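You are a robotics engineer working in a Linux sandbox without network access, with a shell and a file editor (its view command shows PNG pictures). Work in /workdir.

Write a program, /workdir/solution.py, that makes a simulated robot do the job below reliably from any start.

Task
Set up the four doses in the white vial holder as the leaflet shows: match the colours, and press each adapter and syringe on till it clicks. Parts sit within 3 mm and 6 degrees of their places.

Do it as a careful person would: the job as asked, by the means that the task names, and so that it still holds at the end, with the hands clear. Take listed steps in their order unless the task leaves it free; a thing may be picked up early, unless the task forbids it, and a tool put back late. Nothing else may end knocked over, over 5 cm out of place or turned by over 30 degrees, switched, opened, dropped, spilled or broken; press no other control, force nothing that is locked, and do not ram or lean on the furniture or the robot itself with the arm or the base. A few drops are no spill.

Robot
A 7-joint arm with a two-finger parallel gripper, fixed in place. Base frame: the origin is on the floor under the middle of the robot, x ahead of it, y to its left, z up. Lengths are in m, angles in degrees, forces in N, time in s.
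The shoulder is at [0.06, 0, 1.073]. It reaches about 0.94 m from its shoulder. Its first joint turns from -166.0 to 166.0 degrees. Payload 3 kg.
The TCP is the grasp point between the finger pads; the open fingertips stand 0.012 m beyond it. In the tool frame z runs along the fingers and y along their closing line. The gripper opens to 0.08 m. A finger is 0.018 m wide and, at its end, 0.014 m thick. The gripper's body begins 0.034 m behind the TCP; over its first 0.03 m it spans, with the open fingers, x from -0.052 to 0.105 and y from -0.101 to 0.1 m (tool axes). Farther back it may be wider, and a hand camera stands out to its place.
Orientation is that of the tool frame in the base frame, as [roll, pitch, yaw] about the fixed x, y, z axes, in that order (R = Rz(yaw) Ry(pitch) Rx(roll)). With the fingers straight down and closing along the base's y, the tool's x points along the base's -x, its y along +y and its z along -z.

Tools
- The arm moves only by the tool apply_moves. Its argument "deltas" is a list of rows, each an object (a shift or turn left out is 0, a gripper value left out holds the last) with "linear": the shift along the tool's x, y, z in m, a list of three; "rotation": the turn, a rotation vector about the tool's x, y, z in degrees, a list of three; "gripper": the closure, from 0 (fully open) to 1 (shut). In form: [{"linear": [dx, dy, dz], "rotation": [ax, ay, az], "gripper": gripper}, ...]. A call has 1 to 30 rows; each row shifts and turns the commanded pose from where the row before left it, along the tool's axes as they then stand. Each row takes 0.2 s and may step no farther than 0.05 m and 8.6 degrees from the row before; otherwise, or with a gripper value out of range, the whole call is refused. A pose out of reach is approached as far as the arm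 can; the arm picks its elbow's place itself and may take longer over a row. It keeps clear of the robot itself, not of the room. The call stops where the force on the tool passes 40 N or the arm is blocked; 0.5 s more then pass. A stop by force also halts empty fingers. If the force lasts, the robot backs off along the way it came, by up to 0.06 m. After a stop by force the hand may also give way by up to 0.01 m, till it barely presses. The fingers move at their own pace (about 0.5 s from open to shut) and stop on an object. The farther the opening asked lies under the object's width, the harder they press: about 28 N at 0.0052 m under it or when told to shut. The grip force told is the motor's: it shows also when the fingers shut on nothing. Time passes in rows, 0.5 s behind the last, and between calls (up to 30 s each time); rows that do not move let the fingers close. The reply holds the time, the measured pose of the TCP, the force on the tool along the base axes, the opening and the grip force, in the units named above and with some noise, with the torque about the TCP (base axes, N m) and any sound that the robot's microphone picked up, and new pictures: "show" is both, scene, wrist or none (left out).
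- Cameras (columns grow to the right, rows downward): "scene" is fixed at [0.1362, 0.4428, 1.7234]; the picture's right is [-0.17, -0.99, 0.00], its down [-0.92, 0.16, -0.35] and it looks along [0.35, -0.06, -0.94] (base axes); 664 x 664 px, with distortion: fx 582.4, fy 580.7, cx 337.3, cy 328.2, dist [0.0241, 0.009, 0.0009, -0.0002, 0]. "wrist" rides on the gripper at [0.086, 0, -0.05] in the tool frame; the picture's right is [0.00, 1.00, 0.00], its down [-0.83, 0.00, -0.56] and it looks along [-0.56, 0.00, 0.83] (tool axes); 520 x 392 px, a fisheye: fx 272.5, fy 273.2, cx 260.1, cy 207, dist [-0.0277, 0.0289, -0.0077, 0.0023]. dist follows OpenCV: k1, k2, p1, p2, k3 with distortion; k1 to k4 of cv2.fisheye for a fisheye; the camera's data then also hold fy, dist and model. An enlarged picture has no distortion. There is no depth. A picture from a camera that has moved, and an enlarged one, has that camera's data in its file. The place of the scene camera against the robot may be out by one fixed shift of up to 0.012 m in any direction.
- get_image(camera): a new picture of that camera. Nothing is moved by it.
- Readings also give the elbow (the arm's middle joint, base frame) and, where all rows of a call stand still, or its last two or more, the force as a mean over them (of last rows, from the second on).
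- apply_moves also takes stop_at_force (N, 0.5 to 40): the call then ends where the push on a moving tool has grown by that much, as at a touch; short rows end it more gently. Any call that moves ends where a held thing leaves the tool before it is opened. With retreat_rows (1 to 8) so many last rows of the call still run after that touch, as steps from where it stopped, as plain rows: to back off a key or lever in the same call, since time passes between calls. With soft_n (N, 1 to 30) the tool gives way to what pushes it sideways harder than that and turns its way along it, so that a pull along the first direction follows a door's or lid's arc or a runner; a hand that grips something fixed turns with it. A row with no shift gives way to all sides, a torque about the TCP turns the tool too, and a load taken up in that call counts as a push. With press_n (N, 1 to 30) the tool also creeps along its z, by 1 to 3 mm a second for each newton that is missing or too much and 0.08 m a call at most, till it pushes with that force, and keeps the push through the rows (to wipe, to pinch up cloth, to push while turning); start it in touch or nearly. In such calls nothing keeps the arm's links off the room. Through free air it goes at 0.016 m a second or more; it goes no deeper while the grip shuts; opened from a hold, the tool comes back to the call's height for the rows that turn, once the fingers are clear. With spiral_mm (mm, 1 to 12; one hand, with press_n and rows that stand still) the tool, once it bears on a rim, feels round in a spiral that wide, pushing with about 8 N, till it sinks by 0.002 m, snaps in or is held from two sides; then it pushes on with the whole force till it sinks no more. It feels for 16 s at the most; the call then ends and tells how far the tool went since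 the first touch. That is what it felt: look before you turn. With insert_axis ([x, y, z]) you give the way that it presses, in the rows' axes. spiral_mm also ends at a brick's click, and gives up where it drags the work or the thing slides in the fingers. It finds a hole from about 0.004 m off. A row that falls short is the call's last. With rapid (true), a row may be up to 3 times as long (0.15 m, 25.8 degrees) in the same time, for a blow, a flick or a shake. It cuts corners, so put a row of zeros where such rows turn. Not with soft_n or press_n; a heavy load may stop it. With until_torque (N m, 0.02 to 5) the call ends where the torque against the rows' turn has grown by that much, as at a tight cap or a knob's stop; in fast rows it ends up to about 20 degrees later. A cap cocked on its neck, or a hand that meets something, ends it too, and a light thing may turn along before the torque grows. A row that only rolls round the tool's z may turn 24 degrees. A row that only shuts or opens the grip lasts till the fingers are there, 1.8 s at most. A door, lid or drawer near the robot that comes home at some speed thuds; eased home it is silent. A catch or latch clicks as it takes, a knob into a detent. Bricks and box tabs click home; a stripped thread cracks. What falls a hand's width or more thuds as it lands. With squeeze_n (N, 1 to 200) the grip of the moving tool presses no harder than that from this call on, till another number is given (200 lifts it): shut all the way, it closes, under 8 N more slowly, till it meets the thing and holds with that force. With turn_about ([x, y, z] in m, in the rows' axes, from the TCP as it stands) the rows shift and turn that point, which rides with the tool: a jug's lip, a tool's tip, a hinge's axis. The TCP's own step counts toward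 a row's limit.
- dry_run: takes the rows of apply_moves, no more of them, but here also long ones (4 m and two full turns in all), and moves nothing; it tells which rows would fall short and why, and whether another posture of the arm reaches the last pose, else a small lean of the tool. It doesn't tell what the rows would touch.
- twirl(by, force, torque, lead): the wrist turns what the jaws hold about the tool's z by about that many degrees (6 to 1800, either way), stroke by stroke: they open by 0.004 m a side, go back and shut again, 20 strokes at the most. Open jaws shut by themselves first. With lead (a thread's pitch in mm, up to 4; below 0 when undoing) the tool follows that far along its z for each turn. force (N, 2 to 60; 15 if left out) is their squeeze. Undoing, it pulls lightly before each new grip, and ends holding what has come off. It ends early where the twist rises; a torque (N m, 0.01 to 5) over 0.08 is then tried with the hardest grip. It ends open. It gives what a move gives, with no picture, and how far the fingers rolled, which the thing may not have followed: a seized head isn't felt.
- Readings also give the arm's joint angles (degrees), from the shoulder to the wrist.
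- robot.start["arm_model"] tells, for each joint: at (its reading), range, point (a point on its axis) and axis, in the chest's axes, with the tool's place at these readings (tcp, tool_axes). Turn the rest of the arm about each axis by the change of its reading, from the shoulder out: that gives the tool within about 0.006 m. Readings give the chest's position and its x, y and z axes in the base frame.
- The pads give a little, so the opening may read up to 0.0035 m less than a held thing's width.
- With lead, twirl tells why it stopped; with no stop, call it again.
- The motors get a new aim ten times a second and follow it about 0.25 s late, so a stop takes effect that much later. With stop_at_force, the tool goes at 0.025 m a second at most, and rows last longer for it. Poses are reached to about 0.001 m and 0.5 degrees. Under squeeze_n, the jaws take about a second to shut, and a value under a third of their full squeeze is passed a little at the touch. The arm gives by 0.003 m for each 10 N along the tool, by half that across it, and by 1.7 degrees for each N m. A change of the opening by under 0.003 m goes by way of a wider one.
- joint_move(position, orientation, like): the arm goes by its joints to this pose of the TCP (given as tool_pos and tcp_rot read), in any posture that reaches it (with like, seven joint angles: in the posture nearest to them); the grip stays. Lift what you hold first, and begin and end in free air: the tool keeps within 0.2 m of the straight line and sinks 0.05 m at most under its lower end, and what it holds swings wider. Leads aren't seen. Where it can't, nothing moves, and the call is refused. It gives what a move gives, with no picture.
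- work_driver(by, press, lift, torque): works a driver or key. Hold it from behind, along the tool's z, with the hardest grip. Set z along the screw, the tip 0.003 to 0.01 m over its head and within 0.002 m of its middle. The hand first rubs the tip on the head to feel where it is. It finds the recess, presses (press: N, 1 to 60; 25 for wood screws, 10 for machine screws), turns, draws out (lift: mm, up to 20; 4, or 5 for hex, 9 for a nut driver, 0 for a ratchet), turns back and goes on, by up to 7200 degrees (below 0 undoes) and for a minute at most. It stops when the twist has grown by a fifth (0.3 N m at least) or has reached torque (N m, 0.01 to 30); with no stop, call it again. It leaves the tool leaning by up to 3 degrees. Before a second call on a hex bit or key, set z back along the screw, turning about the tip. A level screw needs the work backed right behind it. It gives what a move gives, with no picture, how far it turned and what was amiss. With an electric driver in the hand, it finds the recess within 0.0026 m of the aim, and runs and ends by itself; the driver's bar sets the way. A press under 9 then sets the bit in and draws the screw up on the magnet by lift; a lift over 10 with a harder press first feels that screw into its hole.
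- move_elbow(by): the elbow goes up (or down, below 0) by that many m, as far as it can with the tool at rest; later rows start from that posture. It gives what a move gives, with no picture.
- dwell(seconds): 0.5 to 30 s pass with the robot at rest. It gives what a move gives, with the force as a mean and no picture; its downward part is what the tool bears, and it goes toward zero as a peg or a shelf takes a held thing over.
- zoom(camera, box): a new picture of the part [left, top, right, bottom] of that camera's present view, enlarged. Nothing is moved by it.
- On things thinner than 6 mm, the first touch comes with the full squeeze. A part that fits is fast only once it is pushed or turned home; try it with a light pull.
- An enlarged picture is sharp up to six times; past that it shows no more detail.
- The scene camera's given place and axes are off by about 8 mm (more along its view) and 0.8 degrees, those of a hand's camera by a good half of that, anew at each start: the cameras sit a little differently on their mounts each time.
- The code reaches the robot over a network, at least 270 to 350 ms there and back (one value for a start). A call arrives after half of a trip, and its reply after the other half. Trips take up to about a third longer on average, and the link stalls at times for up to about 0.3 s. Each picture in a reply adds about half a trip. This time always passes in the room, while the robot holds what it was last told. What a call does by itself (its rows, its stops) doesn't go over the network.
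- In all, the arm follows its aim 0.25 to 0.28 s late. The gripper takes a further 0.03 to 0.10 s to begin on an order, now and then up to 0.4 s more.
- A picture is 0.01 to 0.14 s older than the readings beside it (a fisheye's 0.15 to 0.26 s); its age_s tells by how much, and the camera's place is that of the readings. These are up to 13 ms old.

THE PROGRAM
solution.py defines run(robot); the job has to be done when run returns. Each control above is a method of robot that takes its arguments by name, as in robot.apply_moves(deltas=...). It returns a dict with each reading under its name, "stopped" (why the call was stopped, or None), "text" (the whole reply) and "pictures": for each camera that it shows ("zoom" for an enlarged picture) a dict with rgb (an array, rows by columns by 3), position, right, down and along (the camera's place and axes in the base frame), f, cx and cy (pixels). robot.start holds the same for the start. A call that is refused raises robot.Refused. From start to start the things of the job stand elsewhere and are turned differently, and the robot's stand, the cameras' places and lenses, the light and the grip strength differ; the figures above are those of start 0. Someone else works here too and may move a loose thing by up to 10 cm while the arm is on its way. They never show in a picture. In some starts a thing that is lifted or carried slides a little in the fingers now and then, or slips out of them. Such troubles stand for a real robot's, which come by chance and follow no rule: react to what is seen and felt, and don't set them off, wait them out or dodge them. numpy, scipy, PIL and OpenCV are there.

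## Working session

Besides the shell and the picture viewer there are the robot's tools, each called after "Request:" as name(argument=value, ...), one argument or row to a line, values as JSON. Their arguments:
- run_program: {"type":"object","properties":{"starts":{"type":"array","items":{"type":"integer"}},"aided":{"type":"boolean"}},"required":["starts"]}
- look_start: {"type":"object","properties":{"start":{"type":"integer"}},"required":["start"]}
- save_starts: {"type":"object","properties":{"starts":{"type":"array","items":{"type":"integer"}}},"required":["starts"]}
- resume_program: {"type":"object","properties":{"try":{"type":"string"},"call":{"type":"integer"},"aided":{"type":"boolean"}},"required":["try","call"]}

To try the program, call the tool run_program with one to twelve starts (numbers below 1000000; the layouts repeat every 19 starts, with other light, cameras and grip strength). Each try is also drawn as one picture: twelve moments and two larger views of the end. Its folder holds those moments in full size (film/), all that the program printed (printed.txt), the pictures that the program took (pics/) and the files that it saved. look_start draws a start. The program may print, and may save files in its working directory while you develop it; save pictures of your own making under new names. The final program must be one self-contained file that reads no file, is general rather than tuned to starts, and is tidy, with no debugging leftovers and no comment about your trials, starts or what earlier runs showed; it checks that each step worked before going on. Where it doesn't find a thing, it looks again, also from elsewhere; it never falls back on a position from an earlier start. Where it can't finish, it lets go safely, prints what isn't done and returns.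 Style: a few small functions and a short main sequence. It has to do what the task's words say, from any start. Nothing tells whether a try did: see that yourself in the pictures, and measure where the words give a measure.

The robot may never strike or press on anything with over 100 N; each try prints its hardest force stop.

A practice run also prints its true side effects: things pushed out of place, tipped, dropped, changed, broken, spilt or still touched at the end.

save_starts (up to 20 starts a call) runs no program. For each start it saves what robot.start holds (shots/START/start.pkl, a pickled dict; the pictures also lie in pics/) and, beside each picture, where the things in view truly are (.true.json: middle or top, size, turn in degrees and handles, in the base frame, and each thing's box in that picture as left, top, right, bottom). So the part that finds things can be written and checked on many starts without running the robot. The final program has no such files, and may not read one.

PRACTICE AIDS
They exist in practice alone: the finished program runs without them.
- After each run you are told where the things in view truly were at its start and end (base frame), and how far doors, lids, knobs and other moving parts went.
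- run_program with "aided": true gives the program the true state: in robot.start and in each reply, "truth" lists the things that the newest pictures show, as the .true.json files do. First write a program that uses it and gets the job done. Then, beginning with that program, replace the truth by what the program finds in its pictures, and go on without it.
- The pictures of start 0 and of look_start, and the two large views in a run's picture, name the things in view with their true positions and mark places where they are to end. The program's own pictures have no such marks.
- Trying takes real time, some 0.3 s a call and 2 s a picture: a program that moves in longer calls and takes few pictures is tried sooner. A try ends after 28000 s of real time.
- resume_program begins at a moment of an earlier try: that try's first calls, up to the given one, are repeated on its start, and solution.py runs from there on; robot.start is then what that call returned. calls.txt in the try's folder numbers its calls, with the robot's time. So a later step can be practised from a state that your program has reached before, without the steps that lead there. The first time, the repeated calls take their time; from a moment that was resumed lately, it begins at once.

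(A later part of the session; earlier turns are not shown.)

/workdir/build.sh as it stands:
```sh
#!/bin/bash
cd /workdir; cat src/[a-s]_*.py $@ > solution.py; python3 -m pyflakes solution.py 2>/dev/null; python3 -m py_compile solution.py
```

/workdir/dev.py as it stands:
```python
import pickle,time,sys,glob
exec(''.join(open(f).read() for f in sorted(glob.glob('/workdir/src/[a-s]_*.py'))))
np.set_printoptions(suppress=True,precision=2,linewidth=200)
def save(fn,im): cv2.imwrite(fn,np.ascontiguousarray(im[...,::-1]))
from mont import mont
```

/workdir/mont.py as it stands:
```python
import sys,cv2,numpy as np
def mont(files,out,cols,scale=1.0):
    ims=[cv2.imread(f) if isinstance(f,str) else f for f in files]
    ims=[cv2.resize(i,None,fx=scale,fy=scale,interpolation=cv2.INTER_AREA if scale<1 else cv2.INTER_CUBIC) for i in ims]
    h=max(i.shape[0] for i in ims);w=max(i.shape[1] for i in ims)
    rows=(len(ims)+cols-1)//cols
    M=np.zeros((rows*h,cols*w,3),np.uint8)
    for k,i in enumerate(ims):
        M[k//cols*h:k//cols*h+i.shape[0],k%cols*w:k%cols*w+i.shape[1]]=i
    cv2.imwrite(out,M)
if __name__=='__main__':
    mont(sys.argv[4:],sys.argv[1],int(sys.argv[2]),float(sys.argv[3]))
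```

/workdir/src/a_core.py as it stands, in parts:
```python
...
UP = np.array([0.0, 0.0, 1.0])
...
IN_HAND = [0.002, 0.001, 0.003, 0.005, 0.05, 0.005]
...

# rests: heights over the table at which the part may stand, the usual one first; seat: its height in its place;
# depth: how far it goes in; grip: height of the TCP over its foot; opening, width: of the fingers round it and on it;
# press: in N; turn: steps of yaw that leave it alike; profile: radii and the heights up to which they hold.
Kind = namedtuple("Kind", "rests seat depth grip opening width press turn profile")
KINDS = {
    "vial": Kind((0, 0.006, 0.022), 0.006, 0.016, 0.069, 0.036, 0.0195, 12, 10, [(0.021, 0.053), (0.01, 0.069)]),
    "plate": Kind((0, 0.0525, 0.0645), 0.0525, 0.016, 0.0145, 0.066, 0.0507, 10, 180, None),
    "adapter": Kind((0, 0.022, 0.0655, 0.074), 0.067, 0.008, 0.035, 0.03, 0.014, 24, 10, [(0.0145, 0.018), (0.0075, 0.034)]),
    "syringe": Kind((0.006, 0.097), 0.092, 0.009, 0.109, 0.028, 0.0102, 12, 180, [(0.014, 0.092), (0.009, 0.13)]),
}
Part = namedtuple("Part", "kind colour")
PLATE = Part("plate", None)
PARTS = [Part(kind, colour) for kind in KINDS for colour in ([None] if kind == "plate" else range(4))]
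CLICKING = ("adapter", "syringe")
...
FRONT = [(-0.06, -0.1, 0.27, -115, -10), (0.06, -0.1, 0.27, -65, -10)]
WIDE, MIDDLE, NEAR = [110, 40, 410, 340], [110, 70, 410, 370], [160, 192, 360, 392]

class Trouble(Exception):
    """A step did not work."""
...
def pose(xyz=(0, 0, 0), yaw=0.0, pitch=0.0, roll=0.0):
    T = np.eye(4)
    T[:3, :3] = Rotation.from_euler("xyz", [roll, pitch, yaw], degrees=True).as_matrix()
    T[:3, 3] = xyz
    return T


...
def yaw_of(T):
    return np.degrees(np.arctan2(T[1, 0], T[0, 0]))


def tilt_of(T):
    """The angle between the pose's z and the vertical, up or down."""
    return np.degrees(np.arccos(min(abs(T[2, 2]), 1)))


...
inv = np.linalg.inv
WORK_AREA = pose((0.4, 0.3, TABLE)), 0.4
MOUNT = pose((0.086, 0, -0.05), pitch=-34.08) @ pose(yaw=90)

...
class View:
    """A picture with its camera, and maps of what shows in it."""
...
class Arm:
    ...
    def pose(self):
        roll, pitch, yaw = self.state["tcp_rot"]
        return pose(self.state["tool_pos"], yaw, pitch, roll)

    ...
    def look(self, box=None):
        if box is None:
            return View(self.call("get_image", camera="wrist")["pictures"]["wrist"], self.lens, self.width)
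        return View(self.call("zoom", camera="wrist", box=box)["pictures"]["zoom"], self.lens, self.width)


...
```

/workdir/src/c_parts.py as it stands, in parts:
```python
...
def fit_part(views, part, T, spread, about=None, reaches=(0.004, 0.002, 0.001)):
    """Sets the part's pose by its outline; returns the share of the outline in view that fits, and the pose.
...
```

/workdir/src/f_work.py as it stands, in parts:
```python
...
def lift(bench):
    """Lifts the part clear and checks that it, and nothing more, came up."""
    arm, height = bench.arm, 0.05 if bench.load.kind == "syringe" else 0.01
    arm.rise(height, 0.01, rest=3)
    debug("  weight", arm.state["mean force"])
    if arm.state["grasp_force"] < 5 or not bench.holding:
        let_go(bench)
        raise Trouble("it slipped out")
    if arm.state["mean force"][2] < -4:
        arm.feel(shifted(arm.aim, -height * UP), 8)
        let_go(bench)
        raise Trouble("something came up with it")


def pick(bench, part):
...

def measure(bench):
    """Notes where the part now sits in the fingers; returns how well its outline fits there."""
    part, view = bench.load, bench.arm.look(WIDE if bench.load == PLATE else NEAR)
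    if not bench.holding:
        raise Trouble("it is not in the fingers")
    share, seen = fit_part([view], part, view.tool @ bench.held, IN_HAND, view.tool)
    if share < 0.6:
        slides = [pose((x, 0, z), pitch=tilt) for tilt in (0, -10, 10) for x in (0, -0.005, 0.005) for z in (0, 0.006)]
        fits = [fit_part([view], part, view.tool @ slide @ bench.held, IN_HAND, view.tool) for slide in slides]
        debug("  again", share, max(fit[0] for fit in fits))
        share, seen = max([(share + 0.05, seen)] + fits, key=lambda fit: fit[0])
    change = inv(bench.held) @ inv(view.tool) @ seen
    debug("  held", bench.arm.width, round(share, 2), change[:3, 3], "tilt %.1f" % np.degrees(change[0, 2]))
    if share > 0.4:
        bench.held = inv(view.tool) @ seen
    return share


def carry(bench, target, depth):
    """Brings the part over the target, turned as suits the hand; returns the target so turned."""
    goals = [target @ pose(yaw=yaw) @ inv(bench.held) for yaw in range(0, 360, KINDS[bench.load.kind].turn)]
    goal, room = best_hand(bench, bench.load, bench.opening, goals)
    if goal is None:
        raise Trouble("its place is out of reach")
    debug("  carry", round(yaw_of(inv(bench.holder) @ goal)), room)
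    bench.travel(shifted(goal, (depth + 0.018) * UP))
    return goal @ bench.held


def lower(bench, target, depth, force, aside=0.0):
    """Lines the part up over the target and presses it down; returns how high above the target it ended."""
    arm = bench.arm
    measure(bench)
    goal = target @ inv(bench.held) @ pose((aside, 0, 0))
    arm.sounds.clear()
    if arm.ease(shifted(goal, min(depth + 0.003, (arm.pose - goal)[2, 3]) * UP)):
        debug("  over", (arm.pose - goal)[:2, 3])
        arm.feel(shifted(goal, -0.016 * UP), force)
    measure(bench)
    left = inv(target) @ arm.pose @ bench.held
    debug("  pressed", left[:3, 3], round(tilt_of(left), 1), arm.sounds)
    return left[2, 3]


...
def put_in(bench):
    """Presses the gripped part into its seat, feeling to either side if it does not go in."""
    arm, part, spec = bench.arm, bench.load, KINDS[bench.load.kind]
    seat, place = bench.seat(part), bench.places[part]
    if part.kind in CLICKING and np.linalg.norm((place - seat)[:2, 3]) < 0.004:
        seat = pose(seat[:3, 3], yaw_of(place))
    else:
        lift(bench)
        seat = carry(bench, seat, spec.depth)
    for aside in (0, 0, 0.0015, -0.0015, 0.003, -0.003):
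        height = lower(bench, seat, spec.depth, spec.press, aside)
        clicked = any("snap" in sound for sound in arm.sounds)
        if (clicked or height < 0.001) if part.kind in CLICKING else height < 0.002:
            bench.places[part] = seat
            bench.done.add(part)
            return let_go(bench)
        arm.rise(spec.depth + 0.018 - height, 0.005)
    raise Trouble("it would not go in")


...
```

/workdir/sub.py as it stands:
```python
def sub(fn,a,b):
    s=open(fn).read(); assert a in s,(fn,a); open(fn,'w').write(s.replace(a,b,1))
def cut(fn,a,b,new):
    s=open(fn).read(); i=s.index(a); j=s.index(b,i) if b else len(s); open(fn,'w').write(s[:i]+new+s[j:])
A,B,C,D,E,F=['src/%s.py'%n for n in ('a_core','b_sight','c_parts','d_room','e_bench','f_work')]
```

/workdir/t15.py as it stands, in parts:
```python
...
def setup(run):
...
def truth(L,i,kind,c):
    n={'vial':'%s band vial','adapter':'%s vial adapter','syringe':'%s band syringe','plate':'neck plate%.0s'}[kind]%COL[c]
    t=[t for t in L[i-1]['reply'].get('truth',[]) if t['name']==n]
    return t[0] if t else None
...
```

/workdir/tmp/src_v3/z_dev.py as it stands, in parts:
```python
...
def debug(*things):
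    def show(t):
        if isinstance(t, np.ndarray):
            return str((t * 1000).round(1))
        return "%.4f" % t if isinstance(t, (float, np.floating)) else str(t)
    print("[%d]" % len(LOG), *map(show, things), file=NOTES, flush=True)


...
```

```bash
cd /workdir; cat > e6.py <<'E'
from sub import *
cut(F,"def measure(","def carry(",'''def measure(bench):
    """Notes where the part now sits in the fingers; returns how well its outline fits there."""
    part, view = bench.load, bench.arm.look(WIDE if bench.load == PLATE else NEAR)
    if not bench.holding:
        raise Trouble("it is not in the fingers")

    def fit(slide):
        share, seen = fit_part([view], part, view.tool @ slide @ bench.held, IN_HAND, view.tool)
        return share, inv(view.tool) @ seen
    share, held = fit(np.eye(4))
    if share < 0.7 or tilt_of(inv(bench.held) @ held) > 4:
        fits = [fit(pose((x, 0, z), pitch=tilt))
                for tilt in (0, -10, 10) for x in (0, -0.005, 0.005) for z in (0, 0.006, 0.012, -0.006)]
        debug("  again", share, max(fit[0] for fit in fits))
        share, held = max(fits, key=lambda fit: fit[0] - 0.008 * tilt_of(inv(bench.held) @ fit[1]))
    change = inv(bench.held) @ held
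    debug("  held", bench.arm.width, round(share, 2), change[:3, 3], "tilt %.1f" % np.degrees(change[0, 2]))
    if share > 0.4:
        bench.held = held
    return share


''')
sub(F,'''returns how high above the target it ended."""''','''returns how far from the target it ended."""''')
sub(F,"    return left[2, 3]\n","    return left[:3, 3]\n")
cut(F,"        height = lower(bench, seat","            bench.places[part] = seat",'''        *across, height = lower(bench, seat, spec.depth, spec.press, aside)
        home = np.hypot(*across) < 0.004 and -0.003 < height < (0.001 if part.kind in CLICKING else 0.002)
        if home or any("snap" in sound for sound in arm.sounds):
''')
sub(F,'''        raise Trouble("something came up with it")
''','''        raise Trouble("something came up with it")
    measure(bench)
''')
E
python3 e6.py; cat > t43.py <<'E'
from t22 import *
import dev,types,collections
HH={'vial':0.035,'adapter':0.017,'syringe':0.065,'plate':0.0065}
import t15
G=measure.__globals__;G['debug']=lambda *a:None
rng=np.random.default_rng(0);R=collections.defaultdict(list)
for run in sys.argv[1:]:
    L,lens,H=setup(run);kind=None;cur=None
    import re
    for ln in open(run+'/notes.txt'):
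        m=re.search(r'\] pick (\w+) (\d)',ln)
        if m: cur=Part(m[1],int(m[2]))
        if re.search(r'\] plate ',ln): cur=PLATE
        m=re.search(r'\[(\d+)\]   held (\S+)',ln)
        if not m or rng.uniform()>(1 if cur==PLATE else 0.5): continue
        i=int(m[1]);t=truth(L,i,cur.kind,cur.colour or 0)
        if t is None or t['tilt']>3: continue
        v=View(L[i-1]['reply']['pictures']['zoom'],lens,float(m[2]))
        T=pose(np.array(t['centre'])-HH[cur.kind]*UP,t['yaw'] if cur==PLATE else yaw_of(v.tool))
        s,T=fit_part([v],cur,T,IN_HAND,v.tool);ref=inv(v.tool)@T
        slide=pose((rng.normal()*0.003,0,rng.uniform(-0.003,0.013)),pitch=rng.normal()*(5 if cur!=PLATE else 3))
        b=types.SimpleNamespace(load=cur,holding=True,held=inv(slide)@ref,arm=types.SimpleNamespace(look=lambda box:v,width=0.01))
        t0=time.time();s2=measure(b);e=inv(ref)@b.held
        R[cur.kind].append((np.linalg.norm(e[:3,3])*1000,tilt_of(e),s,s2,time.time()-t0))
        if R[cur.kind][-1][0]>2.5: print(run[-8:],i,*cur,np.array(R[cur.kind][-1]),slide[:3,3]*1000,round(tilt_of(slide),1))
for k in R: print(k,len(R[k]),np.percentile(R[k],[50,90,100],axis=0).T.tolist().__repr__()[:0],np.percentile(R[k],[50,90,100],axis=0).T[[0,1,4]].round(1).tolist())
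E
(python3 t43.py runs/022_start49 runs/022_start50 > tmp/a.txt & python3 t43.py runs/022_start52 runs/022_start55 > tmp/b.txt; wait); cat tmp/a.txt tmp/b.txt
```

```text
Still running in the background as job /tmp/bash_jobs.1000/c70bd18ccf7b (pid 5762).
```

```bash
cat /tmp/bash_jobs.1000/c70bd18ccf7b/stdout /tmp/bash_jobs.1000/c70bd18ccf7b/stderr | tail -60
```

```text
vial 12  [[0.2, 0.3, 0.4], [0.2, 0.3, 0.4], [17.9, 21.0, 22.6]]
plate 13  [[0.0, 0.1, 0.3], [0.0, 0.1, 0.1], [12.9, 15.6, 17.4]]
adapter 11  [[0.1, 0.3, 0.5], [0.4, 0.8, 1.4], [22.6, 24.4, 24.8]]
syringe 10  [[0.1, 0.1, 0.2], [0.1, 0.1, 0.1], [24.5, 27.5, 27.6]]
vial 10  [[0.1, 0.3, 0.3], [0.2, 0.4, 0.4], [17.0, 19.6, 19.6]]
plate 12  [[0.1, 0.2, 0.2], [0.1, 0.1, 0.1], [14.2, 16.4, 18.1]]
adapter 10  [[0.2, 0.2, 0.2], [0.4, 0.8, 0.9], [21.4, 25.3, 26.7]]
syringe 14  [[0.1, 0.2, 0.2], [0.1, 0.2, 0.2], [23.5, 26.0, 28.0]]
```

```bash
cd /workdir; cat > e7.py <<'E'
from sub import *
cut(F,"    def fit(slide):","def carry(",'''    best, held = -np.inf, bench.held
    for slide in SLIDES:
        share, seen = fit_part([view], part, view.tool @ slide @ bench.held, IN_HAND, view.tool)
        score = share - 0.008 * tilt_of(inv(view.tool @ bench.held) @ seen)
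        if score > best:
            best, held = score, inv(view.tool) @ seen
        if best > 0.72:
            break
    change = inv(bench.held) @ held
    debug("  held", bench.arm.width, round(best, 2), change[:3, 3], "tilt %.1f" % np.degrees(change[0, 2]), slide[:3, 3])
    if best > 0.4:
        bench.held = held
    return best


''')
sub(F,'''in the fingers")

    best''','''in the fingers")
    best''')
sub(A,'''MOUNT = pose(''','''SLIDES = [pose((x, 0, z), pitch=tilt) for tilt in (0, -10, 10) for x in (0, -0.005, 0.005) for z in (0, 0.006, 0.012, -0.006)]
MOUNT = pose(''')
sub(A,"[160, 192, 360, 392]","[145, 162, 375, 392]")
E
python3 e7.py; sed -i 's/^for k in R: print.*/for k in R: print(k,len(R[k]),np.percentile(R[k],[50,90,100],axis=0).T[[0,1,4]].round(1).tolist())/' t43.py; export OMP_NUM_THREADS=1 OPENBLAS_NUM_THREADS=1; (timeout 550 python3 t43.py runs/022_start49 runs/022_start50 runs/022_start51 > tmp/a.txt & timeout 550 python3 t43.py runs/022_start52 runs/022_start55 runs/022_start54 > tmp/b.txt; wait); cat tmp/a.txt tmp/b.txt
```

```text
_start51 144 plate None [12.79  2.34  0.8   0.37  9.91] [ 8.27  0.   10.5 ] 2.3
_start51 266 syringe 1 [4.4  5.43 0.97 0.78 0.36] [-1.89  0.   -0.96] 2.1
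vial 18 [[0.1, 0.2, 0.2], [0.1, 0.2, 0.2], [0.6, 1.5, 2.6]]
plate 19 [[0.0, 0.5, 12.8], [0.0, 0.1, 2.3], [11.9, 14.1, 14.8]]
adapter 15 [[0.1, 0.2, 0.3], [0.4, 0.6, 0.8], [0.9, 1.8, 2.0]]
syringe 18 [[0.1, 0.2, 4.4], [0.0, 0.1, 5.4], [1.5, 7.8, 20.3]]
_start55 302 syringe 3 [ 4.49  5.59  0.99  0.77 18.66] [-1.68  0.   -1.87] 15.3
_start54 245 syringe 0 [4.28 5.2  0.98 0.8  1.15] [-3.78  0.    6.1 ] 6.0
_start54 278 syringe 2 [4.19 4.94 0.97 0.77 0.39] [-1.89  0.   -0.96] 2.1
vial 15 [[0.1, 0.1, 0.1], [0.1, 0.2, 0.2], [0.8, 2.0, 2.3]]
plate 18 [[0.0, 0.1, 0.2], [0.1, 0.1, 0.1], [6.5, 15.1, 15.5]]
adapter 14 [[0.1, 0.2, 0.3], [0.3, 0.5, 0.9], [1.1, 1.3, 1.9]]
syringe 21 [[0.1, 4.2, 4.5], [0.1, 4.9, 5.6], [1.4, 4.0, 18.7]]
```

```bash
cd /workdir; cat > t44.py <<'E'
import re,sys,numpy as np,collections
R=collections.defaultdict(list)
for run in sys.argv[1:]:
    kind=None;lines=open(run+'/notes.txt').read().splitlines()
    for k,ln in enumerate(lines):
        m=re.search(r'\] pick (\w+)',ln)
        if m: kind=m[1]
        if re.search(r'\] plate ',ln): kind='plate'
        m=re.search(r'held (\S+) (\S+) \[(.*?)\] tilt (\S+)',ln)
        if m:
            nxt=lines[k+1].split()[1] if k+1<len(lines) else ''
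            R[kind,nxt].append((float(m[2]),abs(float(m[4]))))
        m=re.search(r'hover (\S+)',ln)
        if m: R[kind,'hover'].append((float(m[1]),0))
for k in sorted(R):
    a=np.array(R[k]);print(k,len(a),'share',np.percentile(a[:,0],[0,5,25,50]).round(2),'tilt',np.percentile(a[:,1],[50,95,100]).round(1))
E
python3 t44.py runs/01[89]_start* runs/022_start*
```

```text
('adapter', 'TROUBLE') 2 share [0.94 0.94 0.94 0.94] tilt [1.3 1.8 1.8]
('adapter', 'carry') 48 share [0.65 0.83 0.9  0.94] tilt [1.4 2.2 4. ]
('adapter', 'hover') 76 share [0.83 0.85 0.9  0.92] tilt [0. 0. 0.]
('adapter', 'over') 72 share [0.7  0.85 0.92 0.95] tilt [0.4 1.2 2.8]
('adapter', 'pressed') 72 share [0.7  0.86 0.91 0.94] tilt [1.9 4.2 6.9]
('adapter', 'weight') 24 share [0.85 0.86 0.92 0.94] tilt [1.4 2.  2. ]
('plate', 'carry') 24 share [0.54 0.64 0.68 0.77] tilt [0.1 0.1 0.2]
('plate', 'over') 39 share [0.61 0.62 0.66 0.79] tilt [0.1 0.2 0.4]
('plate', 'pressed') 39 share [0.6  0.63 0.67 0.69] tilt [0.1 0.3 0.6]
('plate', 'weight') 13 share [0.67 0.67 0.69 0.73] tilt [0.1 0.2 0.3]
('syringe', 'carry') 48 share [0.9  0.93 0.97 0.98] tilt [0.8 1.2 1.4]
('syringe', 'hover') 72 share [0.64 0.75 0.8  0.82] tilt [0. 0. 0.]
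('syringe', 'over') 72 share [0.82 0.94 0.97 0.98] tilt [ 0.1  0.2 18.8]
('syringe', 'pressed') 72 share [0.89 0.92 0.97 0.98] tilt [ 0.1  0.4 19.1]
('syringe', 'weight') 24 share [0.94 0.94 0.97 0.98] tilt [0.8 1.2 1.3]
('vial', 'carry') 56 share [0.92 0.97 0.98 0.99] tilt [0.8 1.2 1.4]
('vial', 'hover') 81 share [0.01 0.82 0.92 0.96] tilt [0. 0. 0.]
('vial', 'over') 82 share [0.9  0.91 0.98 0.99] tilt [0.1 0.4 0.7]
('vial', 'pressed') 82 share [0.89 0.93 0.98 0.99] tilt [0.2 0.6 1.1]
('vial', 'weight') 24 share [0.96 0.96 0.98 0.99] tilt [0.8 1.1 1.2]
```

```bash
cd /workdir; cat > e8.py <<'E'
from sub import *
cut(A,"# rests: heights","Part = namedtuple",'''# rests: heights over the table at which the part may stand, the usual one first; seat: its height in its place;
# depth: how far it goes in; grip: height of the TCP over its foot; opening, width: of the fingers round it and on it;
# press: in N; turn: steps of yaw that leave it alike; clear: the share of its outline that shows in the fingers;
# profile: radii and the heights up to which they hold.
Kind = namedtuple("Kind", "rests seat depth grip opening width press turn clear profile")
KINDS = {
    "vial": Kind((0, 0.006, 0.022), 0.006, 0.016, 0.069, 0.036, 0.0195, 12, 10, 0.85, [(0.021, 0.053), (0.01, 0.069)]),
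    "plate": Kind((0, 0.0525, 0.0645), 0.0525, 0.016, 0.0145, 0.066, 0.0507, 10, 180, 0.6, None),
    "adapter": Kind((0, 0.022, 0.0655, 0.074), 0.067, 0.008, 0.035, 0.03, 0.014, 24, 10, 0.78,
                    [(0.0145, 0.018), (0.0075, 0.034)]),
    "syringe": Kind((0.006, 0.097), 0.092, 0.009, 0.109, 0.028, 0.0102, 12, 180, 0.87, [(0.014, 0.092), (0.009, 0.13)]),
}
''')
sub(F,"if best > 0.72:","if best > KINDS[part.kind].clear:")
cut(A,"SLIDES = [","MOUNT = pose(",'''SLIDES = [pose((x, 0, z), pitch=tilt)
          for tilt in (0, -8, 8) for x in (0, -0.004, 0.004) for z in (0, 0.004, -0.003, 0.008, 0.013)]
''')
E
python3 e8.py; export OMP_NUM_THREADS=1 OPENBLAS_NUM_THREADS=1; (timeout 550 python3 t43.py runs/022_start49 runs/022_start50 runs/022_start51 > tmp/a.txt & timeout 550 python3 t43.py runs/022_start52 runs/022_start55 runs/022_start54 > tmp/b.txt; wait); cat tmp/a.txt tmp/b.txt; ./build.sh src/z_dev.py
```

```text
_start51 144 plate None [12.79  2.34  0.8   0.36 13.52] [ 8.27  0.   10.5 ] 2.3
vial 18 [[0.1, 0.2, 0.2], [0.1, 0.2, 0.2], [0.6, 1.6, 2.4]]
plate 19 [[0.0, 0.1, 12.8], [0.0, 0.1, 2.3], [1.0, 1.7, 13.5]]
adapter 15 [[0.1, 0.2, 0.3], [0.4, 0.6, 0.8], [0.8, 2.2, 2.6]]
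syringe 18 [[0.1, 0.2, 0.2], [0.0, 0.1, 0.1], [2.4, 23.8, 27.5]]
vial 15 [[0.1, 0.1, 0.1], [0.1, 0.1, 0.2], [0.9, 1.9, 2.6]]
plate 18 [[0.0, 0.1, 0.1], [0.0, 0.1, 0.1], [1.0, 14.1, 16.6]]
adapter 14 [[0.1, 0.2, 0.3], [0.3, 0.4, 0.8], [1.0, 2.6, 3.0]]
syringe 21 [[0.1, 0.1, 0.2], [0.1, 0.1, 0.2], [2.0, 6.0, 30.6]]
```

Request:
run_program(
  starts=[57,58,59,60,61,62,63,64,65,66],
  aided=true,
)

```text
start 57: the program ran to its end; ended at 680 s after 350 calls; force stops 0; side effects: none; picture: runs/023_start57/film.png
truly, at the start (base frame, m): neck plate middle [0.534, 0.578, 0.746], turned -44.0 degrees; blue band vial middle [0.343, 0.455, 0.775], turned -144.0 degrees; red band vial middle [0.198, 0.53, 0.775], turned -67.0 degrees; green band vial middle [0.389, 0.726, 0.775], turned -62.0 degrees; yellow band vial middle [0.278, 0.63, 0.775], turned -23.0 degrees; blue vial adapter middle [0.355, 0.345, 0.757], turned -53.0 degrees; blue band syringe middle [0.682, 0.402, 0.811], turned -51.0 degrees; red vial adapter middle [0.306, 0.529, 0.757], turned 39.0 degrees; red band syringe middle [0.597, 0.332, 0.811], turned -51.0 degrees; green vial adapter middle [0.43, 0.264, 0.757], turned 114.0 degrees; green band syringe middle [0.64, 0.367, 0.811], turned -51.0 degrees; yellow vial adapter middle [0.502, 0.145, 0.757], turned 25.0 degrees; yellow band syringe middle [0.551, 0.297, 0.811], turned -51.0 degrees
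truly, at the end (base frame, m): neck plate middle [0.458, 0.472, 0.799], turned -45.0 degrees; blue band vial middle [0.391, 0.538, 0.781], turned -146.0 degrees; red band vial middle [0.435, 0.494, 0.781], turned -67.0 degrees; green band vial middle [0.479, 0.45, 0.781], turned -62.0 degrees; yellow band vial middle [0.522, 0.406, 0.781], turned -94.0 degrees; blue vial adapter middle [0.391, 0.538, 0.824], turned -44.0 degrees; blue band syringe middle [0.392, 0.538, 0.897], turned -57.0 degrees; red vial adapter middle [0.435, 0.494, 0.824], turned 39.0 degrees; red band syringe middle [0.436, 0.494, 0.897], turned -47.0 degrees; green vial adapter middle [0.479, 0.45, 0.824], turned 114.0 degrees; green band syringe middle [0.479, 0.45, 0.897], turned -45.0 degrees; yellow vial adapter middle [0.522, 0.406, 0.824], turned -15.0 degrees; yellow band syringe middle [0.523, 0.406, 0.897], turned -46.0 degrees; syringe stand middle [0.618, 0.35, 0.76], turned -51.0 degrees
truly, parts that move: left spill locker door turns from 0 (shut) to 105 (open) degrees: 0 at the start, 0 to 0 on the way, 0 at the end; brown ward carton right bottom flap turns from 90 (shut) to 0 (open) degrees: -0 at the start, -0 to -0 on the way, -0 at the end; brown ward carton right wall turns from 90 (shut) to 0 (open) degrees: 2 at the start, 2 to 2 on the way, 2 at the end; brown ward carton right top flap turns from 90 (shut) to 0 (open) degrees: -0 at the start, -0 to -0 on the way, -0 at the end
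Trouble with the vial of dose 4: it slipped out.
All four doses are set up.

start 58: the program ran to its end; ended at 668 s after 348 calls; force stops 0; side effects: none; picture: runs/023_start58/film.png
truly, at the start (base frame, m): neck plate middle [0.441, 0.655, 0.746], turned -41.0 degrees; blue band vial middle [0.117, 0.679, 0.775], turned 132.0 degrees; red band vial middle [0.328, 0.469, 0.775], turned -81.0 degrees; green band vial middle [0.263, 0.776, 0.775], turned 166.0 degrees; yellow band vial middle [0.191, 0.716, 0.775], turned -128.0 degrees; blue vial adapter middle [0.338, 0.359, 0.757], turned -32.0 degrees; blue band syringe middle [0.553, 0.492, 0.811], turned -47.0 degrees; red vial adapter middle [0.265, 0.566, 0.757], turned 99.0 degrees; red band syringe middle [0.473, 0.415, 0.811], turned -47.0 degrees; green vial adapter middle [0.23, 0.614, 0.757], turned -27.0 degrees; green band syringe middle [0.514, 0.453, 0.811], turned -47.0 degrees; yellow vial adapter middle [0.18, 0.507, 0.757], turned 91.0 degrees; yellow band syringe middle [0.431, 0.376, 0.811], turned -47.0 degrees; syringe stand middle [0.492, 0.434, 0.76], turned -47.0 degrees; left spill locker door middle [0.842, 0.368, 0.925], turned to 0.0 degrees (shut 0.0, open 105.0)
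truly, at the end (base frame, m): neck plate middle [0.352, 0.578, 0.799], turned 135.0 degrees; blue band vial middle [0.285, 0.643, 0.781], turned 132.0 degrees; red band vial middle [0.329, 0.6, 0.781], turned -81.0 degrees; green band vial middle [0.373, 0.556, 0.781], turned 167.0 degrees; yellow band vial middle [0.417, 0.512, 0.781], turned 82.0 degrees; blue vial adapter middle [0.285, 0.643, 0.824], turned -32.0 degrees; blue band syringe middle [0.286, 0.642, 0.897], turned -45.0 degrees; red vial adapter middle [0.33, 0.6, 0.824], turned 100.0 degrees; red band syringe middle [0.33, 0.599, 0.897], turned -45.0 degrees; green vial adapter middle [0.373, 0.556, 0.824], turned -27.0 degrees; green band syringe middle [0.374, 0.556, 0.897], turned -45.0 degrees; yellow vial adapter middle [0.417, 0.512, 0.824], turned 131.0 degrees; yellow band syringe middle [0.417, 0.513, 0.897], turned -45.0 degrees; syringe stand middle [0.494, 0.434, 0.76], turned -47.0 degrees
truly, parts that move: left spill locker door turns from 0 (shut) to 105 (open) degrees: 0 at the start, 0 to 0 on the way, 0 at the end; brown ward carton right wall turns from 90 (shut) to 0 (open) degrees: 2 at the start, 2 to 2 on the way, 2 at the end; brown ward carton right bottom flap turns from 90 (shut) to 0 (open) degrees: -0 at the start, -0 to -0 on the way, -0 at the end
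Trouble with the adapter of dose 3: it is no longer where it was seen.
All four doses are set up.

start 59: the program ran to its end; ended at 622 s after 323 calls; force stops 0; side effects: none; picture: runs/023_start59/film.png
truly, at the start (base frame, m): neck plate middle [0.44, 0.423, 0.746], turned -43.0 degrees; blue band vial middle [0.213, 0.535, 0.775], turned 31.0 degrees; red band vial middle [0.15, 0.339, 0.775], turned 86.0 degrees; green band vial middle [0.296, 0.567, 0.775], turned -156.0 degrees; yellow band vial middle [0.115, 0.452, 0.775], turned -37.0 degrees; blue vial adapter middle [0.355, 0.259, 0.757], turned 38.0 degrees; blue band syringe middle [0.615, 0.32, 0.811], turned -46.0 degrees; red vial adapter middle [0.438, 0.131, 0.757], turned -3.0 degrees; red band syringe middle [0.536, 0.243, 0.811], turned -46.0 degrees; green vial adapter middle [0.362, 0.14, 0.757], turned 10.0 degrees; green band syringe middle [0.576, 0.282, 0.811], turned -46.0 degrees; yellow vial adapter middle [0.311, 0.183, 0.757], turned -99.0 degrees; yellow band syringe middle [0.494, 0.204, 0.811], turned -46.0 degrees; syringe stand middle [0.554, 0.262, 0.76], turned -46.0 degrees
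truly, at the end (base frame, m): neck plate middle [0.351, 0.366, 0.799], turned -45.0 degrees; blue band vial middle [0.284, 0.431, 0.781], turned 31.0 degrees; red band vial middle [0.329, 0.388, 0.781], turned 86.0 degrees; green band vial middle [0.373, 0.344, 0.781], turned -156.0 degrees; yellow band vial middle [0.417, 0.3, 0.781], turned -76.0 degrees; blue vial adapter middle [0.285, 0.431, 0.824], turned 36.0 degrees; blue band syringe middle [0.285, 0.432, 0.897], turned -45.0 degrees; red vial adapter middle [0.329, 0.388, 0.824], turned -4.0 degrees; red band syringe middle [0.329, 0.388, 0.897], turned -45.0 degrees; green vial adapter middle [0.373, 0.344, 0.824], turned 11.0 degrees; green band syringe middle [0.374, 0.345, 0.897], turned -45.0 degrees; yellow vial adapter middle [0.417, 0.3, 0.824], turned -81.0 degrees; yellow band syringe middle [0.417, 0.3, 0.897], turned -45.0 degrees; syringe stand middle [0.554, 0.262, 0.76], turned -46.0 degrees
truly, parts that move: left spill locker door turns from 0 (shut) to 105 (open) degrees: 0 at the start, 0 to 0 on the way, 0 at the end; brown ward carton right wall turns from 90 (shut) to 0 (open) degrees: 2 at the start, 2 to 2 on the way, 2 at the end; brown ward carton right bottom flap turns from 90 (shut) to 0 (open) degrees: -0 at the start, -0 to -0 on the way, -0 at the end
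All four doses are set up.

start 60: the program ran to its end; ended at 593 s after 316 calls; force stops 0; side effects: none; picture: runs/023_start60/film.png
truly, at the start (base frame, m): neck plate middle [0.46, 0.521, 0.746], turned -28.0 degrees; blue band vial middle [0.294, 0.405, 0.775], turned 176.0 degrees; red band vial middle [0.144, 0.425, 0.775], turned -141.0 degrees; green band vial middle [0.221, 0.651, 0.775], turned 131.0 degrees; yellow band vial middle [0.146, 0.584, 0.775], turned 109.0 degrees; blue vial adapter middle [0.215, 0.465, 0.757], turned -80.0 degrees; blue band syringe middle [0.56, 0.322, 0.811], turned -45.0 degrees; red vial adapter middle [0.291, 0.26, 0.757], turned 121.0 degrees; red band syringe middle [0.483, 0.243, 0.811], turned -45.0 degrees; green vial adapter middle [0.303, 0.614, 0.757], turned 120.0 degrees; green band syringe middle [0.522, 0.283, 0.811], turned -45.0 degrees; yellow vial adapter middle [0.173, 0.354, 0.757], turned 31.0 degrees; yellow band syringe middle [0.441, 0.203, 0.811], turned -45.0 degrees; syringe stand middle [0.501, 0.263, 0.76], turned -45.0 degrees; left spill locker door middle [0.842, 0.227, 0.925], turned to 0.0 degrees (shut 0.0, open 105.0)
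truly, at the end (base frame, m): neck plate middle [0.351, 0.437, 0.799], turned -45.0 degrees; blue band vial middle [0.285, 0.503, 0.781], turned 176.0 degrees; red band vial middle [0.329, 0.459, 0.781], turned -141.0 degrees; green band vial middle [0.373, 0.414, 0.781], turned 130.0 degrees; yellow band vial middle [0.417, 0.371, 0.781], turned 120.0 degrees; blue vial adapter middle [0.285, 0.503, 0.824], turned -79.0 degrees; blue band syringe middle [0.286, 0.503, 0.897], turned -45.0 degrees; red vial adapter middle [0.329, 0.459, 0.824], turned 120.0 degrees; red band syringe middle [0.33, 0.459, 0.897], turned -46.0 degrees; green vial adapter middle [0.373, 0.414, 0.824], turned 119.0 degrees; green band syringe middle [0.373, 0.414, 0.897], turned -45.0 degrees; yellow vial adapter middle [0.417, 0.371, 0.824], turned 24.0 degrees; yellow band syringe middle [0.418, 0.371, 0.897], turned -45.0 degrees; syringe stand middle [0.502, 0.264, 0.76], turned -45.0 degrees
truly, parts that move: left spill locker door turns from 0 (shut) to 105 (open) degrees: 0 at the start, 0 to 0 on the way, 0 at the end; brown ward carton right wall turns from 90 (shut) to 0 (open) degrees: 2 at the start, 2 to 2 on the way, 2 at the end; brown ward carton right top flap turns from 90 (shut) to 0 (open) degrees: -0 at the start, -0 to -0 on the way, -0 at the end; brown ward carton right bottom flap turns from 90 (shut) to 0 (open) degrees: -0 at the start, -0 to -0 on the way, -0 at the end
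All four doses are set up.

start 61: the program ran to its end; ended at 1108 s after 609 calls; force stops 0; side effects: none; picture: runs/023_start61/film.png
truly, at the start (base frame, m): neck plate middle [0.789, 0.186, 0.746], turned -96.0 degrees; blue band vial middle [0.473, 0.34, 0.775], turned -6.0 degrees; red band vial middle [0.581, 0.318, 0.775], turned 9.0 degrees; green band vial middle [0.692, 0.316, 0.775], turned 168.0 degrees; yellow band vial middle [0.484, 0.209, 0.775], turned 53.0 degrees; blue vial adapter middle [0.565, 0.024, 0.757], turned -107.0 degrees; blue band syringe middle [0.752, -0.088, 0.811], turned -84.0 degrees; red vial adapter middle [0.557, 0.203, 0.757], turned 95.0 degrees; red band syringe middle [0.642, -0.101, 0.811], turned -84.0 degrees; green vial adapter middle [0.56, 0.108, 0.757], turned 28.0 degrees; green band syringe middle [0.697, -0.095, 0.811], turned -84.0 degrees; yellow vial adapter middle [0.479, 0.084, 0.757], turned -20.0 degrees; yellow band syringe middle [0.584, -0.106, 0.811], turned -84.0 degrees; red tape gun middle [0.636, 0.499, 0.769], turned 10.0 degrees
truly, at the end (base frame, m): neck plate middle [0.658, 0.173, 0.806], turned -90.0 degrees; blue band vial middle [0.658, 0.203, 0.781], turned -7.0 degrees; red band vial middle [0.658, 0.14, 0.781], turned 8.0 degrees; green band vial middle [0.657, 0.08, 0.781], turned 165.0 degrees; yellow band vial middle [0.657, 0.016, 0.78], turned -99.0 degrees; blue vial adapter middle [0.566, 0.022, 0.757], turned -118.0 degrees; blue band syringe middle [0.752, -0.088, 0.811], turned -84.0 degrees; red vial adapter middle [0.557, 0.203, 0.757], turned 95.0 degrees; red band syringe middle [0.642, -0.101, 0.811], turned -84.0 degrees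; green vial adapter middle [0.56, 0.108, 0.757], turned 28.0 degrees; green band syringe middle [0.697, -0.095, 0.811], turned -84.0 degrees; yellow vial adapter middle [0.479, 0.084, 0.757], turned -20.0 degrees; yellow band syringe middle [0.584, -0.106, 0.811], turned -84.0 degrees; syringe stand middle [0.668, -0.097, 0.76], turned -84.0 degrees
truly, parts that move: left spill locker door turns from 0 (shut) to 105 (open) degrees: 0 at the start, 0 to 0 on the way, 0 at the end; brown ward carton right bottom flap turns from 90 (shut) to 0 (open) degrees: -0 at the start, -0 to -0 on the way, -0 at the end; brown ward carton right wall turns from 90 (shut) to 0 (open) degrees: 2 at the start, 2 to 2 on the way, 2 at the end
Trouble with the adapter of dose 1: it would not go in.
Trouble with the adapter of dose 1: it would not go in.
Trouble with the adapter of dose 1: it would not go in.
Trouble with the adapter of dose 1: it would not go in.
Trouble with the adapter of dose 1: it would not go in.
Trouble with the adapter of dose 1: it would not go in.
Stopped: the adapter of dose 1 could not be set. Not done: the adapter of dose 1, the adapter of dose 2, the adapter of dose 3, the adapter of dose 4, the syringe of dose 1, the syringe of dose 2, the syringe of dose 3, the syringe of dose 4

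start 62: the program ran to its end; ended at 600 s after 323 calls; force stops 0; side effects: none; picture: runs/023_start62/film.png
truly, at the start (base frame, m): neck plate middle [0.444, 0.51, 0.746], turned -47.0 degrees; blue band vial middle [0.137, 0.413, 0.775], turned 12.0 degrees; red band vial middle [0.162, 0.54, 0.775], turned -117.0 degrees; green band vial middle [0.284, 0.621, 0.775], turned -128.0 degrees; yellow band vial middle [0.271, 0.36, 0.775], turned -141.0 degrees; blue vial adapter middle [0.202, 0.292, 0.757], turned -136.0 degrees; blue band syringe middle [0.492, 0.271, 0.811], turned -44.0 degrees; red vial adapter middle [0.202, 0.488, 0.757], turned -58.0 degrees; red band syringe middle [0.415, 0.192, 0.811], turned -44.0 degrees; green vial adapter middle [0.196, 0.352, 0.757], turned -149.0 degrees; green band syringe middle [0.455, 0.232, 0.811], turned -44.0 degrees; yellow vial adapter middle [0.328, 0.324, 0.757], turned 16.0 degrees; yellow band syringe middle [0.375, 0.151, 0.811], turned -44.0 degrees
truly, at the end (base frame, m): neck plate middle [0.351, 0.437, 0.799], turned -45.0 degrees; blue band vial middle [0.285, 0.502, 0.781], turned 12.0 degrees; red band vial middle [0.329, 0.459, 0.781], turned -117.0 degrees; green band vial middle [0.374, 0.415, 0.781], turned -129.0 degrees; yellow band vial middle [0.416, 0.371, 0.781], turned -91.0 degrees; blue vial adapter middle [0.285, 0.502, 0.824], turned -137.0 degrees; blue band syringe middle [0.285, 0.501, 0.897], turned -45.0 degrees; red vial adapter middle [0.329, 0.459, 0.824], turned -57.0 degrees; red band syringe middle [0.329, 0.458, 0.897], turned -45.0 degrees; green vial adapter middle [0.374, 0.415, 0.824], turned -148.0 degrees; green band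 syringe middle [0.375, 0.416, 0.897], turned -45.0 degrees; yellow vial adapter middle [0.416, 0.371, 0.824], turned -15.0 degrees; yellow band syringe middle [0.417, 0.37, 0.897], turned -45.0 degrees; syringe stand middle [0.434, 0.212, 0.76], turned -44.0 degrees; dose leaflet middle [0.484, 0.707, 0.873], turned -41.0 degrees
truly, parts that move: left spill locker door turns from 0 (shut) to 105 (open) degrees: 0 at the start, 0 to 0 on the way, 0 at the end; brown ward carton right wall turns from 90 (shut) to 0 (open) degrees: 2 at the start, 2 to 2 on the way, 2 at the end
All four doses are set up.

start 63: the program ran to its end; ended at 638 s after 337 calls; force stops 0; side effects: none; picture: runs/023_start63/film.png
truly, at the start (base frame, m): neck plate middle [0.526, 0.537, 0.746], turned -43.0 degrees; blue band vial middle [0.253, 0.382, 0.775], turned -90.0 degrees; red band vial middle [0.31, 0.741, 0.775], turned 144.0 degrees; green band vial middle [0.214, 0.608, 0.775], turned -141.0 degrees; yellow band vial middle [0.357, 0.284, 0.775], turned -97.0 degrees; blue vial adapter middle [0.221, 0.53, 0.757], turned -73.0 degrees; blue band syringe middle [0.566, 0.381, 0.811], turned -44.0 degrees; red vial adapter middle [0.312, 0.431, 0.757], turned -29.0 degrees; red band syringe middle [0.49, 0.301, 0.811], turned -44.0 degrees; green vial adapter middle [0.143, 0.529, 0.757], turned -87.0 degrees; green band syringe middle [0.529, 0.341, 0.811], turned -44.0 degrees; yellow vial adapter middle [0.183, 0.455, 0.757], turned 109.0 degrees; yellow band syringe middle [0.45, 0.26, 0.811], turned -44.0 degrees; syringe stand middle [0.508, 0.321, 0.76], turned -44.0 degrees; left spill locker door middle [0.878, 0.262, 0.925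], turned to 0.0 degrees (shut 0.0, open 105.0)
truly, at the end (base frame, m): neck plate middle [0.387, 0.472, 0.799], turned -45.0 degrees; blue band vial middle [0.32, 0.538, 0.781], turned -91.0 degrees; red band vial middle [0.365, 0.494, 0.781], turned 145.0 degrees; green band vial middle [0.408, 0.45, 0.781], turned -140.0 degrees; yellow band vial middle [0.452, 0.406, 0.781], turned -127.0 degrees; blue vial adapter middle [0.32, 0.538, 0.824], turned -75.0 degrees; blue band syringe middle [0.321, 0.538, 0.897], turned -45.0 degrees; red vial adapter middle [0.365, 0.494, 0.824], turned -28.0 degrees; red band syringe middle [0.366, 0.494, 0.897], turned -45.0 degrees; green vial adapter middle [0.408, 0.45, 0.824], turned -86.0 degrees; green band syringe middle [0.409, 0.45, 0.897], turned -44.0 degrees; yellow vial adapter middle [0.453, 0.406, 0.824], turned 49.0 degrees; yellow band syringe middle [0.453, 0.406, 0.897], turned -45.0 degrees; syringe stand middle [0.509, 0.321, 0.76], turned -44.0 degrees
truly, parts that move: left spill locker door turns from 0 (shut) to 105 (open) degrees: 0 at the start, 0 to 0 on the way, 0 at the end; brown ward carton right top flap turns from 90 (shut) to 0 (open) degrees: -0 at the start, -0 to -0 on the way, -0 at the end; brown ward carton right wall turns from 90 (shut) to 0 (open) degrees: 2 at the start, 2 to 2 on the way, 2 at the end; brown ward carton right bottom flap turns from 90 (shut) to 0 (open) degrees: -0 at the start, -0 to -0 on the way, -0 at the end
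All four doses are set up.

start 64: the program ran to its end; ended at 400 s after 133 calls; force stops 0; side effects: none; picture: runs/023_start64/film.png
truly, at the start (base frame, m): neck plate middle [0.468, 0.496, 0.746], turned -40.0 degrees; blue band vial middle [0.29, 0.593, 0.775], turned -103.0 degrees; red band vial middle [0.204, 0.441, 0.775], turned 0.0 degrees; green band vial middle [0.353, 0.648, 0.775], turned 135.0 degrees; yellow band vial middle [0.169, 0.525, 0.775], turned -78.0 degrees; blue vial adapter middle [0.218, 0.571, 0.757], turned 80.0 degrees; blue band syringe middle [0.601, 0.298, 0.811], turned -48.0 degrees; red vial adapter middle [0.334, 0.287, 0.757], turned 66.0 degrees; red band syringe middle [0.519, 0.224, 0.811], turned -48.0 degrees; green vial adapter middle [0.281, 0.32, 0.757], turned 84.0 degrees; green band syringe middle [0.561, 0.261, 0.811], turned -48.0 degrees; yellow vial adapter middle [0.408, 0.245, 0.757], turned -86.0 degrees; yellow band syringe middle [0.476, 0.186, 0.811], turned -48.0 degrees; red tape gun middle [0.097, 0.661, 0.769], turned 55.0 degrees
truly, at the end (base frame, m): neck plate middle [0.468, 0.496, 0.746], turned -40.0 degrees; blue band vial middle [0.321, 0.467, 0.781], turned -103.0 degrees; red band vial middle [0.281, 0.322, 0.76], turned -105.0 degrees; green band vial middle [0.353, 0.648, 0.775], turned 135.0 degrees; yellow band vial middle [0.169, 0.525, 0.775], turned -78.0 degrees; blue vial adapter middle [0.218, 0.571, 0.757], turned 80.0 degrees; blue band syringe middle [0.601, 0.298, 0.811], turned -48.0 degrees; red vial adapter middle [0.334, 0.287, 0.757], turned 66.0 degrees; red band syringe middle [0.519, 0.224, 0.811], turned -48.0 degrees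; green vial adapter middle [0.272, 0.288, 0.757], turned 87.0 degrees; green band syringe middle [0.561, 0.261, 0.811], turned -48.0 degrees; yellow vial adapter middle [0.408, 0.245, 0.757], turned -86.0 degrees; yellow band syringe middle [0.476, 0.186, 0.811], turned -48.0 degrees; red tape gun middle [0.097, 0.661, 0.769], turned 55.0 degrees
truly, parts that move: left spill locker door turns from 0 (shut) to 105 (open) degrees: 0 at the start, 0 to 0 on the way, 0 at the end; brown ward carton right top flap turns from 90 (shut) to 0 (open) degrees: -0 at the start, -0 to -0 on the way, -0 at the end
Trouble with the vial of dose 2: it slipped out.
Trouble with the vial of dose 2: it was not found.
Trouble with the vial of dose 2: it was not found.
Trouble with the vial of dose 2: it was not found.
Trouble with the vial of dose 2: it was not found.
Trouble with the vial of dose 2: it was not found.
Stopped: the vial of dose 2 could not be set. Not done: the vial of dose 2, the vial of dose 3, the vial of dose 4, the neck plate, the adapter of dose 1, the adapter of dose 2, the adapter of dose 3, the adapter of dose 4, the syringe of dose 1, the syringe of dose 2, the syringe of dose 3, the syringe of dose 4

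start 65: the program ran to its end; ended at 970 s after 527 calls; force stops 0; side effects: none; picture: runs/023_start65/film.png
truly, at the start (base frame, m): neck plate middle [0.583, 0.14, 0.746], turned -70.0 degrees; blue band vial middle [0.295, 0.272, 0.775], turned -154.0 degrees; red band vial middle [0.44, 0.319, 0.775], turned -13.0 degrees; green band vial middle [0.387, 0.184, 0.775], turned -40.0 degrees; yellow band vial middle [0.303, 0.138, 0.775], turned -29.0 degrees; blue vial adapter middle [0.361, 0.033, 0.757], turned 13.0 degrees; blue band syringe middle [0.583, -0.166, 0.811], turned -94.0 degrees; red vial adapter middle [0.306, -0.113, 0.757], turned 84.0 degrees; red band syringe middle [0.473, -0.159, 0.811], turned -94.0 degrees; green vial adapter middle [0.361, -0.033, 0.757], turned -39.0 degrees; green band syringe middle [0.529, -0.163, 0.811], turned -94.0 degrees; yellow vial adapter middle [0.278, 0.019, 0.757], turned 24.0 degrees; yellow band syringe middle [0.416, -0.154, 0.811], turned -94.0 degrees
truly, at the end (base frame, m): neck plate middle [0.457, 0.06, 0.799], turned -90.0 degrees; red band vial middle [0.456, 0.091, 0.781], turned -12.0 degrees; green band vial middle [0.456, 0.029, 0.781], turned -40.0 degrees; yellow band vial middle [0.456, -0.033, 0.781], turned 11.0 degrees; blue band syringe middle [0.583, -0.166, 0.811], turned -94.0 degrees; red band syringe middle [0.473, -0.159, 0.811], turned -94.0 degrees; green band syringe middle [0.529, -0.163, 0.811], turned -94.0 degrees; yellow vial adapter middle [0.276, 0.016, 0.757], turned 31.0 degrees; yellow band syringe middle [0.416, -0.154, 0.811], turned -94.0 degrees; syringe stand middle [0.5, -0.16, 0.76], turned -94.0 degrees
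truly, parts that move: left spill locker door turns from 0 (shut) to 105 (open) degrees: 0 at the start, 0 to 0 on the way, 0 at the end; brown ward carton right bottom flap turns from 90 (shut) to 0 (open) degrees: -0 at the start, -0 to -0 on the way, -0 at the end; brown ward carton right wall turns from 90 (shut) to 0 (open) degrees: 2 at the start, 2 to 2 on the way, 2 at the end; brown ward carton right top flap turns from 90 (shut) to 0 (open) degrees: -0 at the start, -0 to -0 on the way, -0 at the end
Trouble with the adapter of dose 4: it would not go in.
Trouble with the adapter of dose 4: it would not go in.
Trouble with the adapter of dose 4: it would not go in.
Trouble with the adapter of dose 4: it would not go in.
Trouble with the adapter of dose 4: it would not go in.
Trouble with the adapter of dose 4: it would not go in.
Stopped: the adapter of dose 4 could not be set. Not done: the adapter of dose 4, the syringe of dose 1, the syringe of dose 2, the syringe of dose 3, the syringe of dose 4

start 66: the program ran to its end; ended at 615 s after 323 calls; force stops 0; side effects: none; picture: runs/023_start66/film.png
truly, at the start (base frame, m): neck plate middle [0.462, 0.482, 0.746], turned -41.0 degrees; blue band vial middle [0.146, 0.517, 0.775], turned 109.0 degrees; red band vial middle [0.141, 0.414, 0.775], turned 81.0 degrees; green band vial middle [0.242, 0.534, 0.775], turned -43.0 degrees; yellow band vial middle [0.225, 0.342, 0.775], turned 54.0 degrees; blue vial adapter middle [0.201, 0.468, 0.757], turned 155.0 degrees; blue band syringe middle [0.591, 0.331, 0.811], turned -41.0 degrees; red vial adapter middle [0.344, 0.335, 0.757], turned 152.0 degrees; red band syringe middle [0.519, 0.247, 0.811], turned -41.0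 degrees; green vial adapter middle [0.365, 0.281, 0.757], turned 64.0 degrees; green band syringe middle [0.556, 0.289, 0.811], turned -41.0 degrees; yellow vial adapter middle [0.395, 0.234, 0.757], turned 39.0 degrees; yellow band syringe middle [0.481, 0.204, 0.811], turned -41.0 degrees; syringe stand middle [0.536, 0.267, 0.76], turned -41.0 degrees; dose leaflet middle [0.615, 0.631, 0.873], turned -51.0 degrees
truly, at the end (base frame, m): neck plate middle [0.387, 0.402, 0.799], turned -45.0 degrees; blue band vial middle [0.321, 0.467, 0.781], turned 109.0 degrees; red band vial middle [0.365, 0.424, 0.781], turned 81.0 degrees; green band vial middle [0.409, 0.379, 0.781], turned -42.0 degrees; yellow band vial middle [0.452, 0.335, 0.781], turned -99.0 degrees; blue vial adapter middle [0.321, 0.467, 0.824], turned 156.0 degrees; blue band syringe middle [0.321, 0.467, 0.897], turned -46.0 degrees; red vial adapter middle [0.365, 0.424, 0.824], turned 152.0 degrees; red band syringe middle [0.365, 0.424, 0.897], turned -46.0 degrees; green vial adapter middle [0.409, 0.379, 0.824], turned 68.0 degrees; green band syringe middle [0.41, 0.379, 0.897], turned -46.0 degrees; yellow vial adapter middle [0.452, 0.335, 0.824], turned 29.0 degrees; yellow band syringe middle [0.454, 0.335, 0.897], turned -46.0 degrees; syringe stand middle [0.536, 0.268, 0.76], turned -41.0 degrees
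truly, parts that move: left spill locker door turns from 0 (shut) to 105 (open) degrees: 0 at the start, 0 to 0 on the way, 0 at the end; brown ward carton right wall turns from 90 (shut) to 0 (open) degrees: 2 at the start, 2 to 2 on the way, 2 at the end; brown ward carton right bottom flap turns from 90 (shut) to 0 (open) degrees: -0 at the start, -0 to -0 on the way, -0 at the end
All four doses are set up.
```

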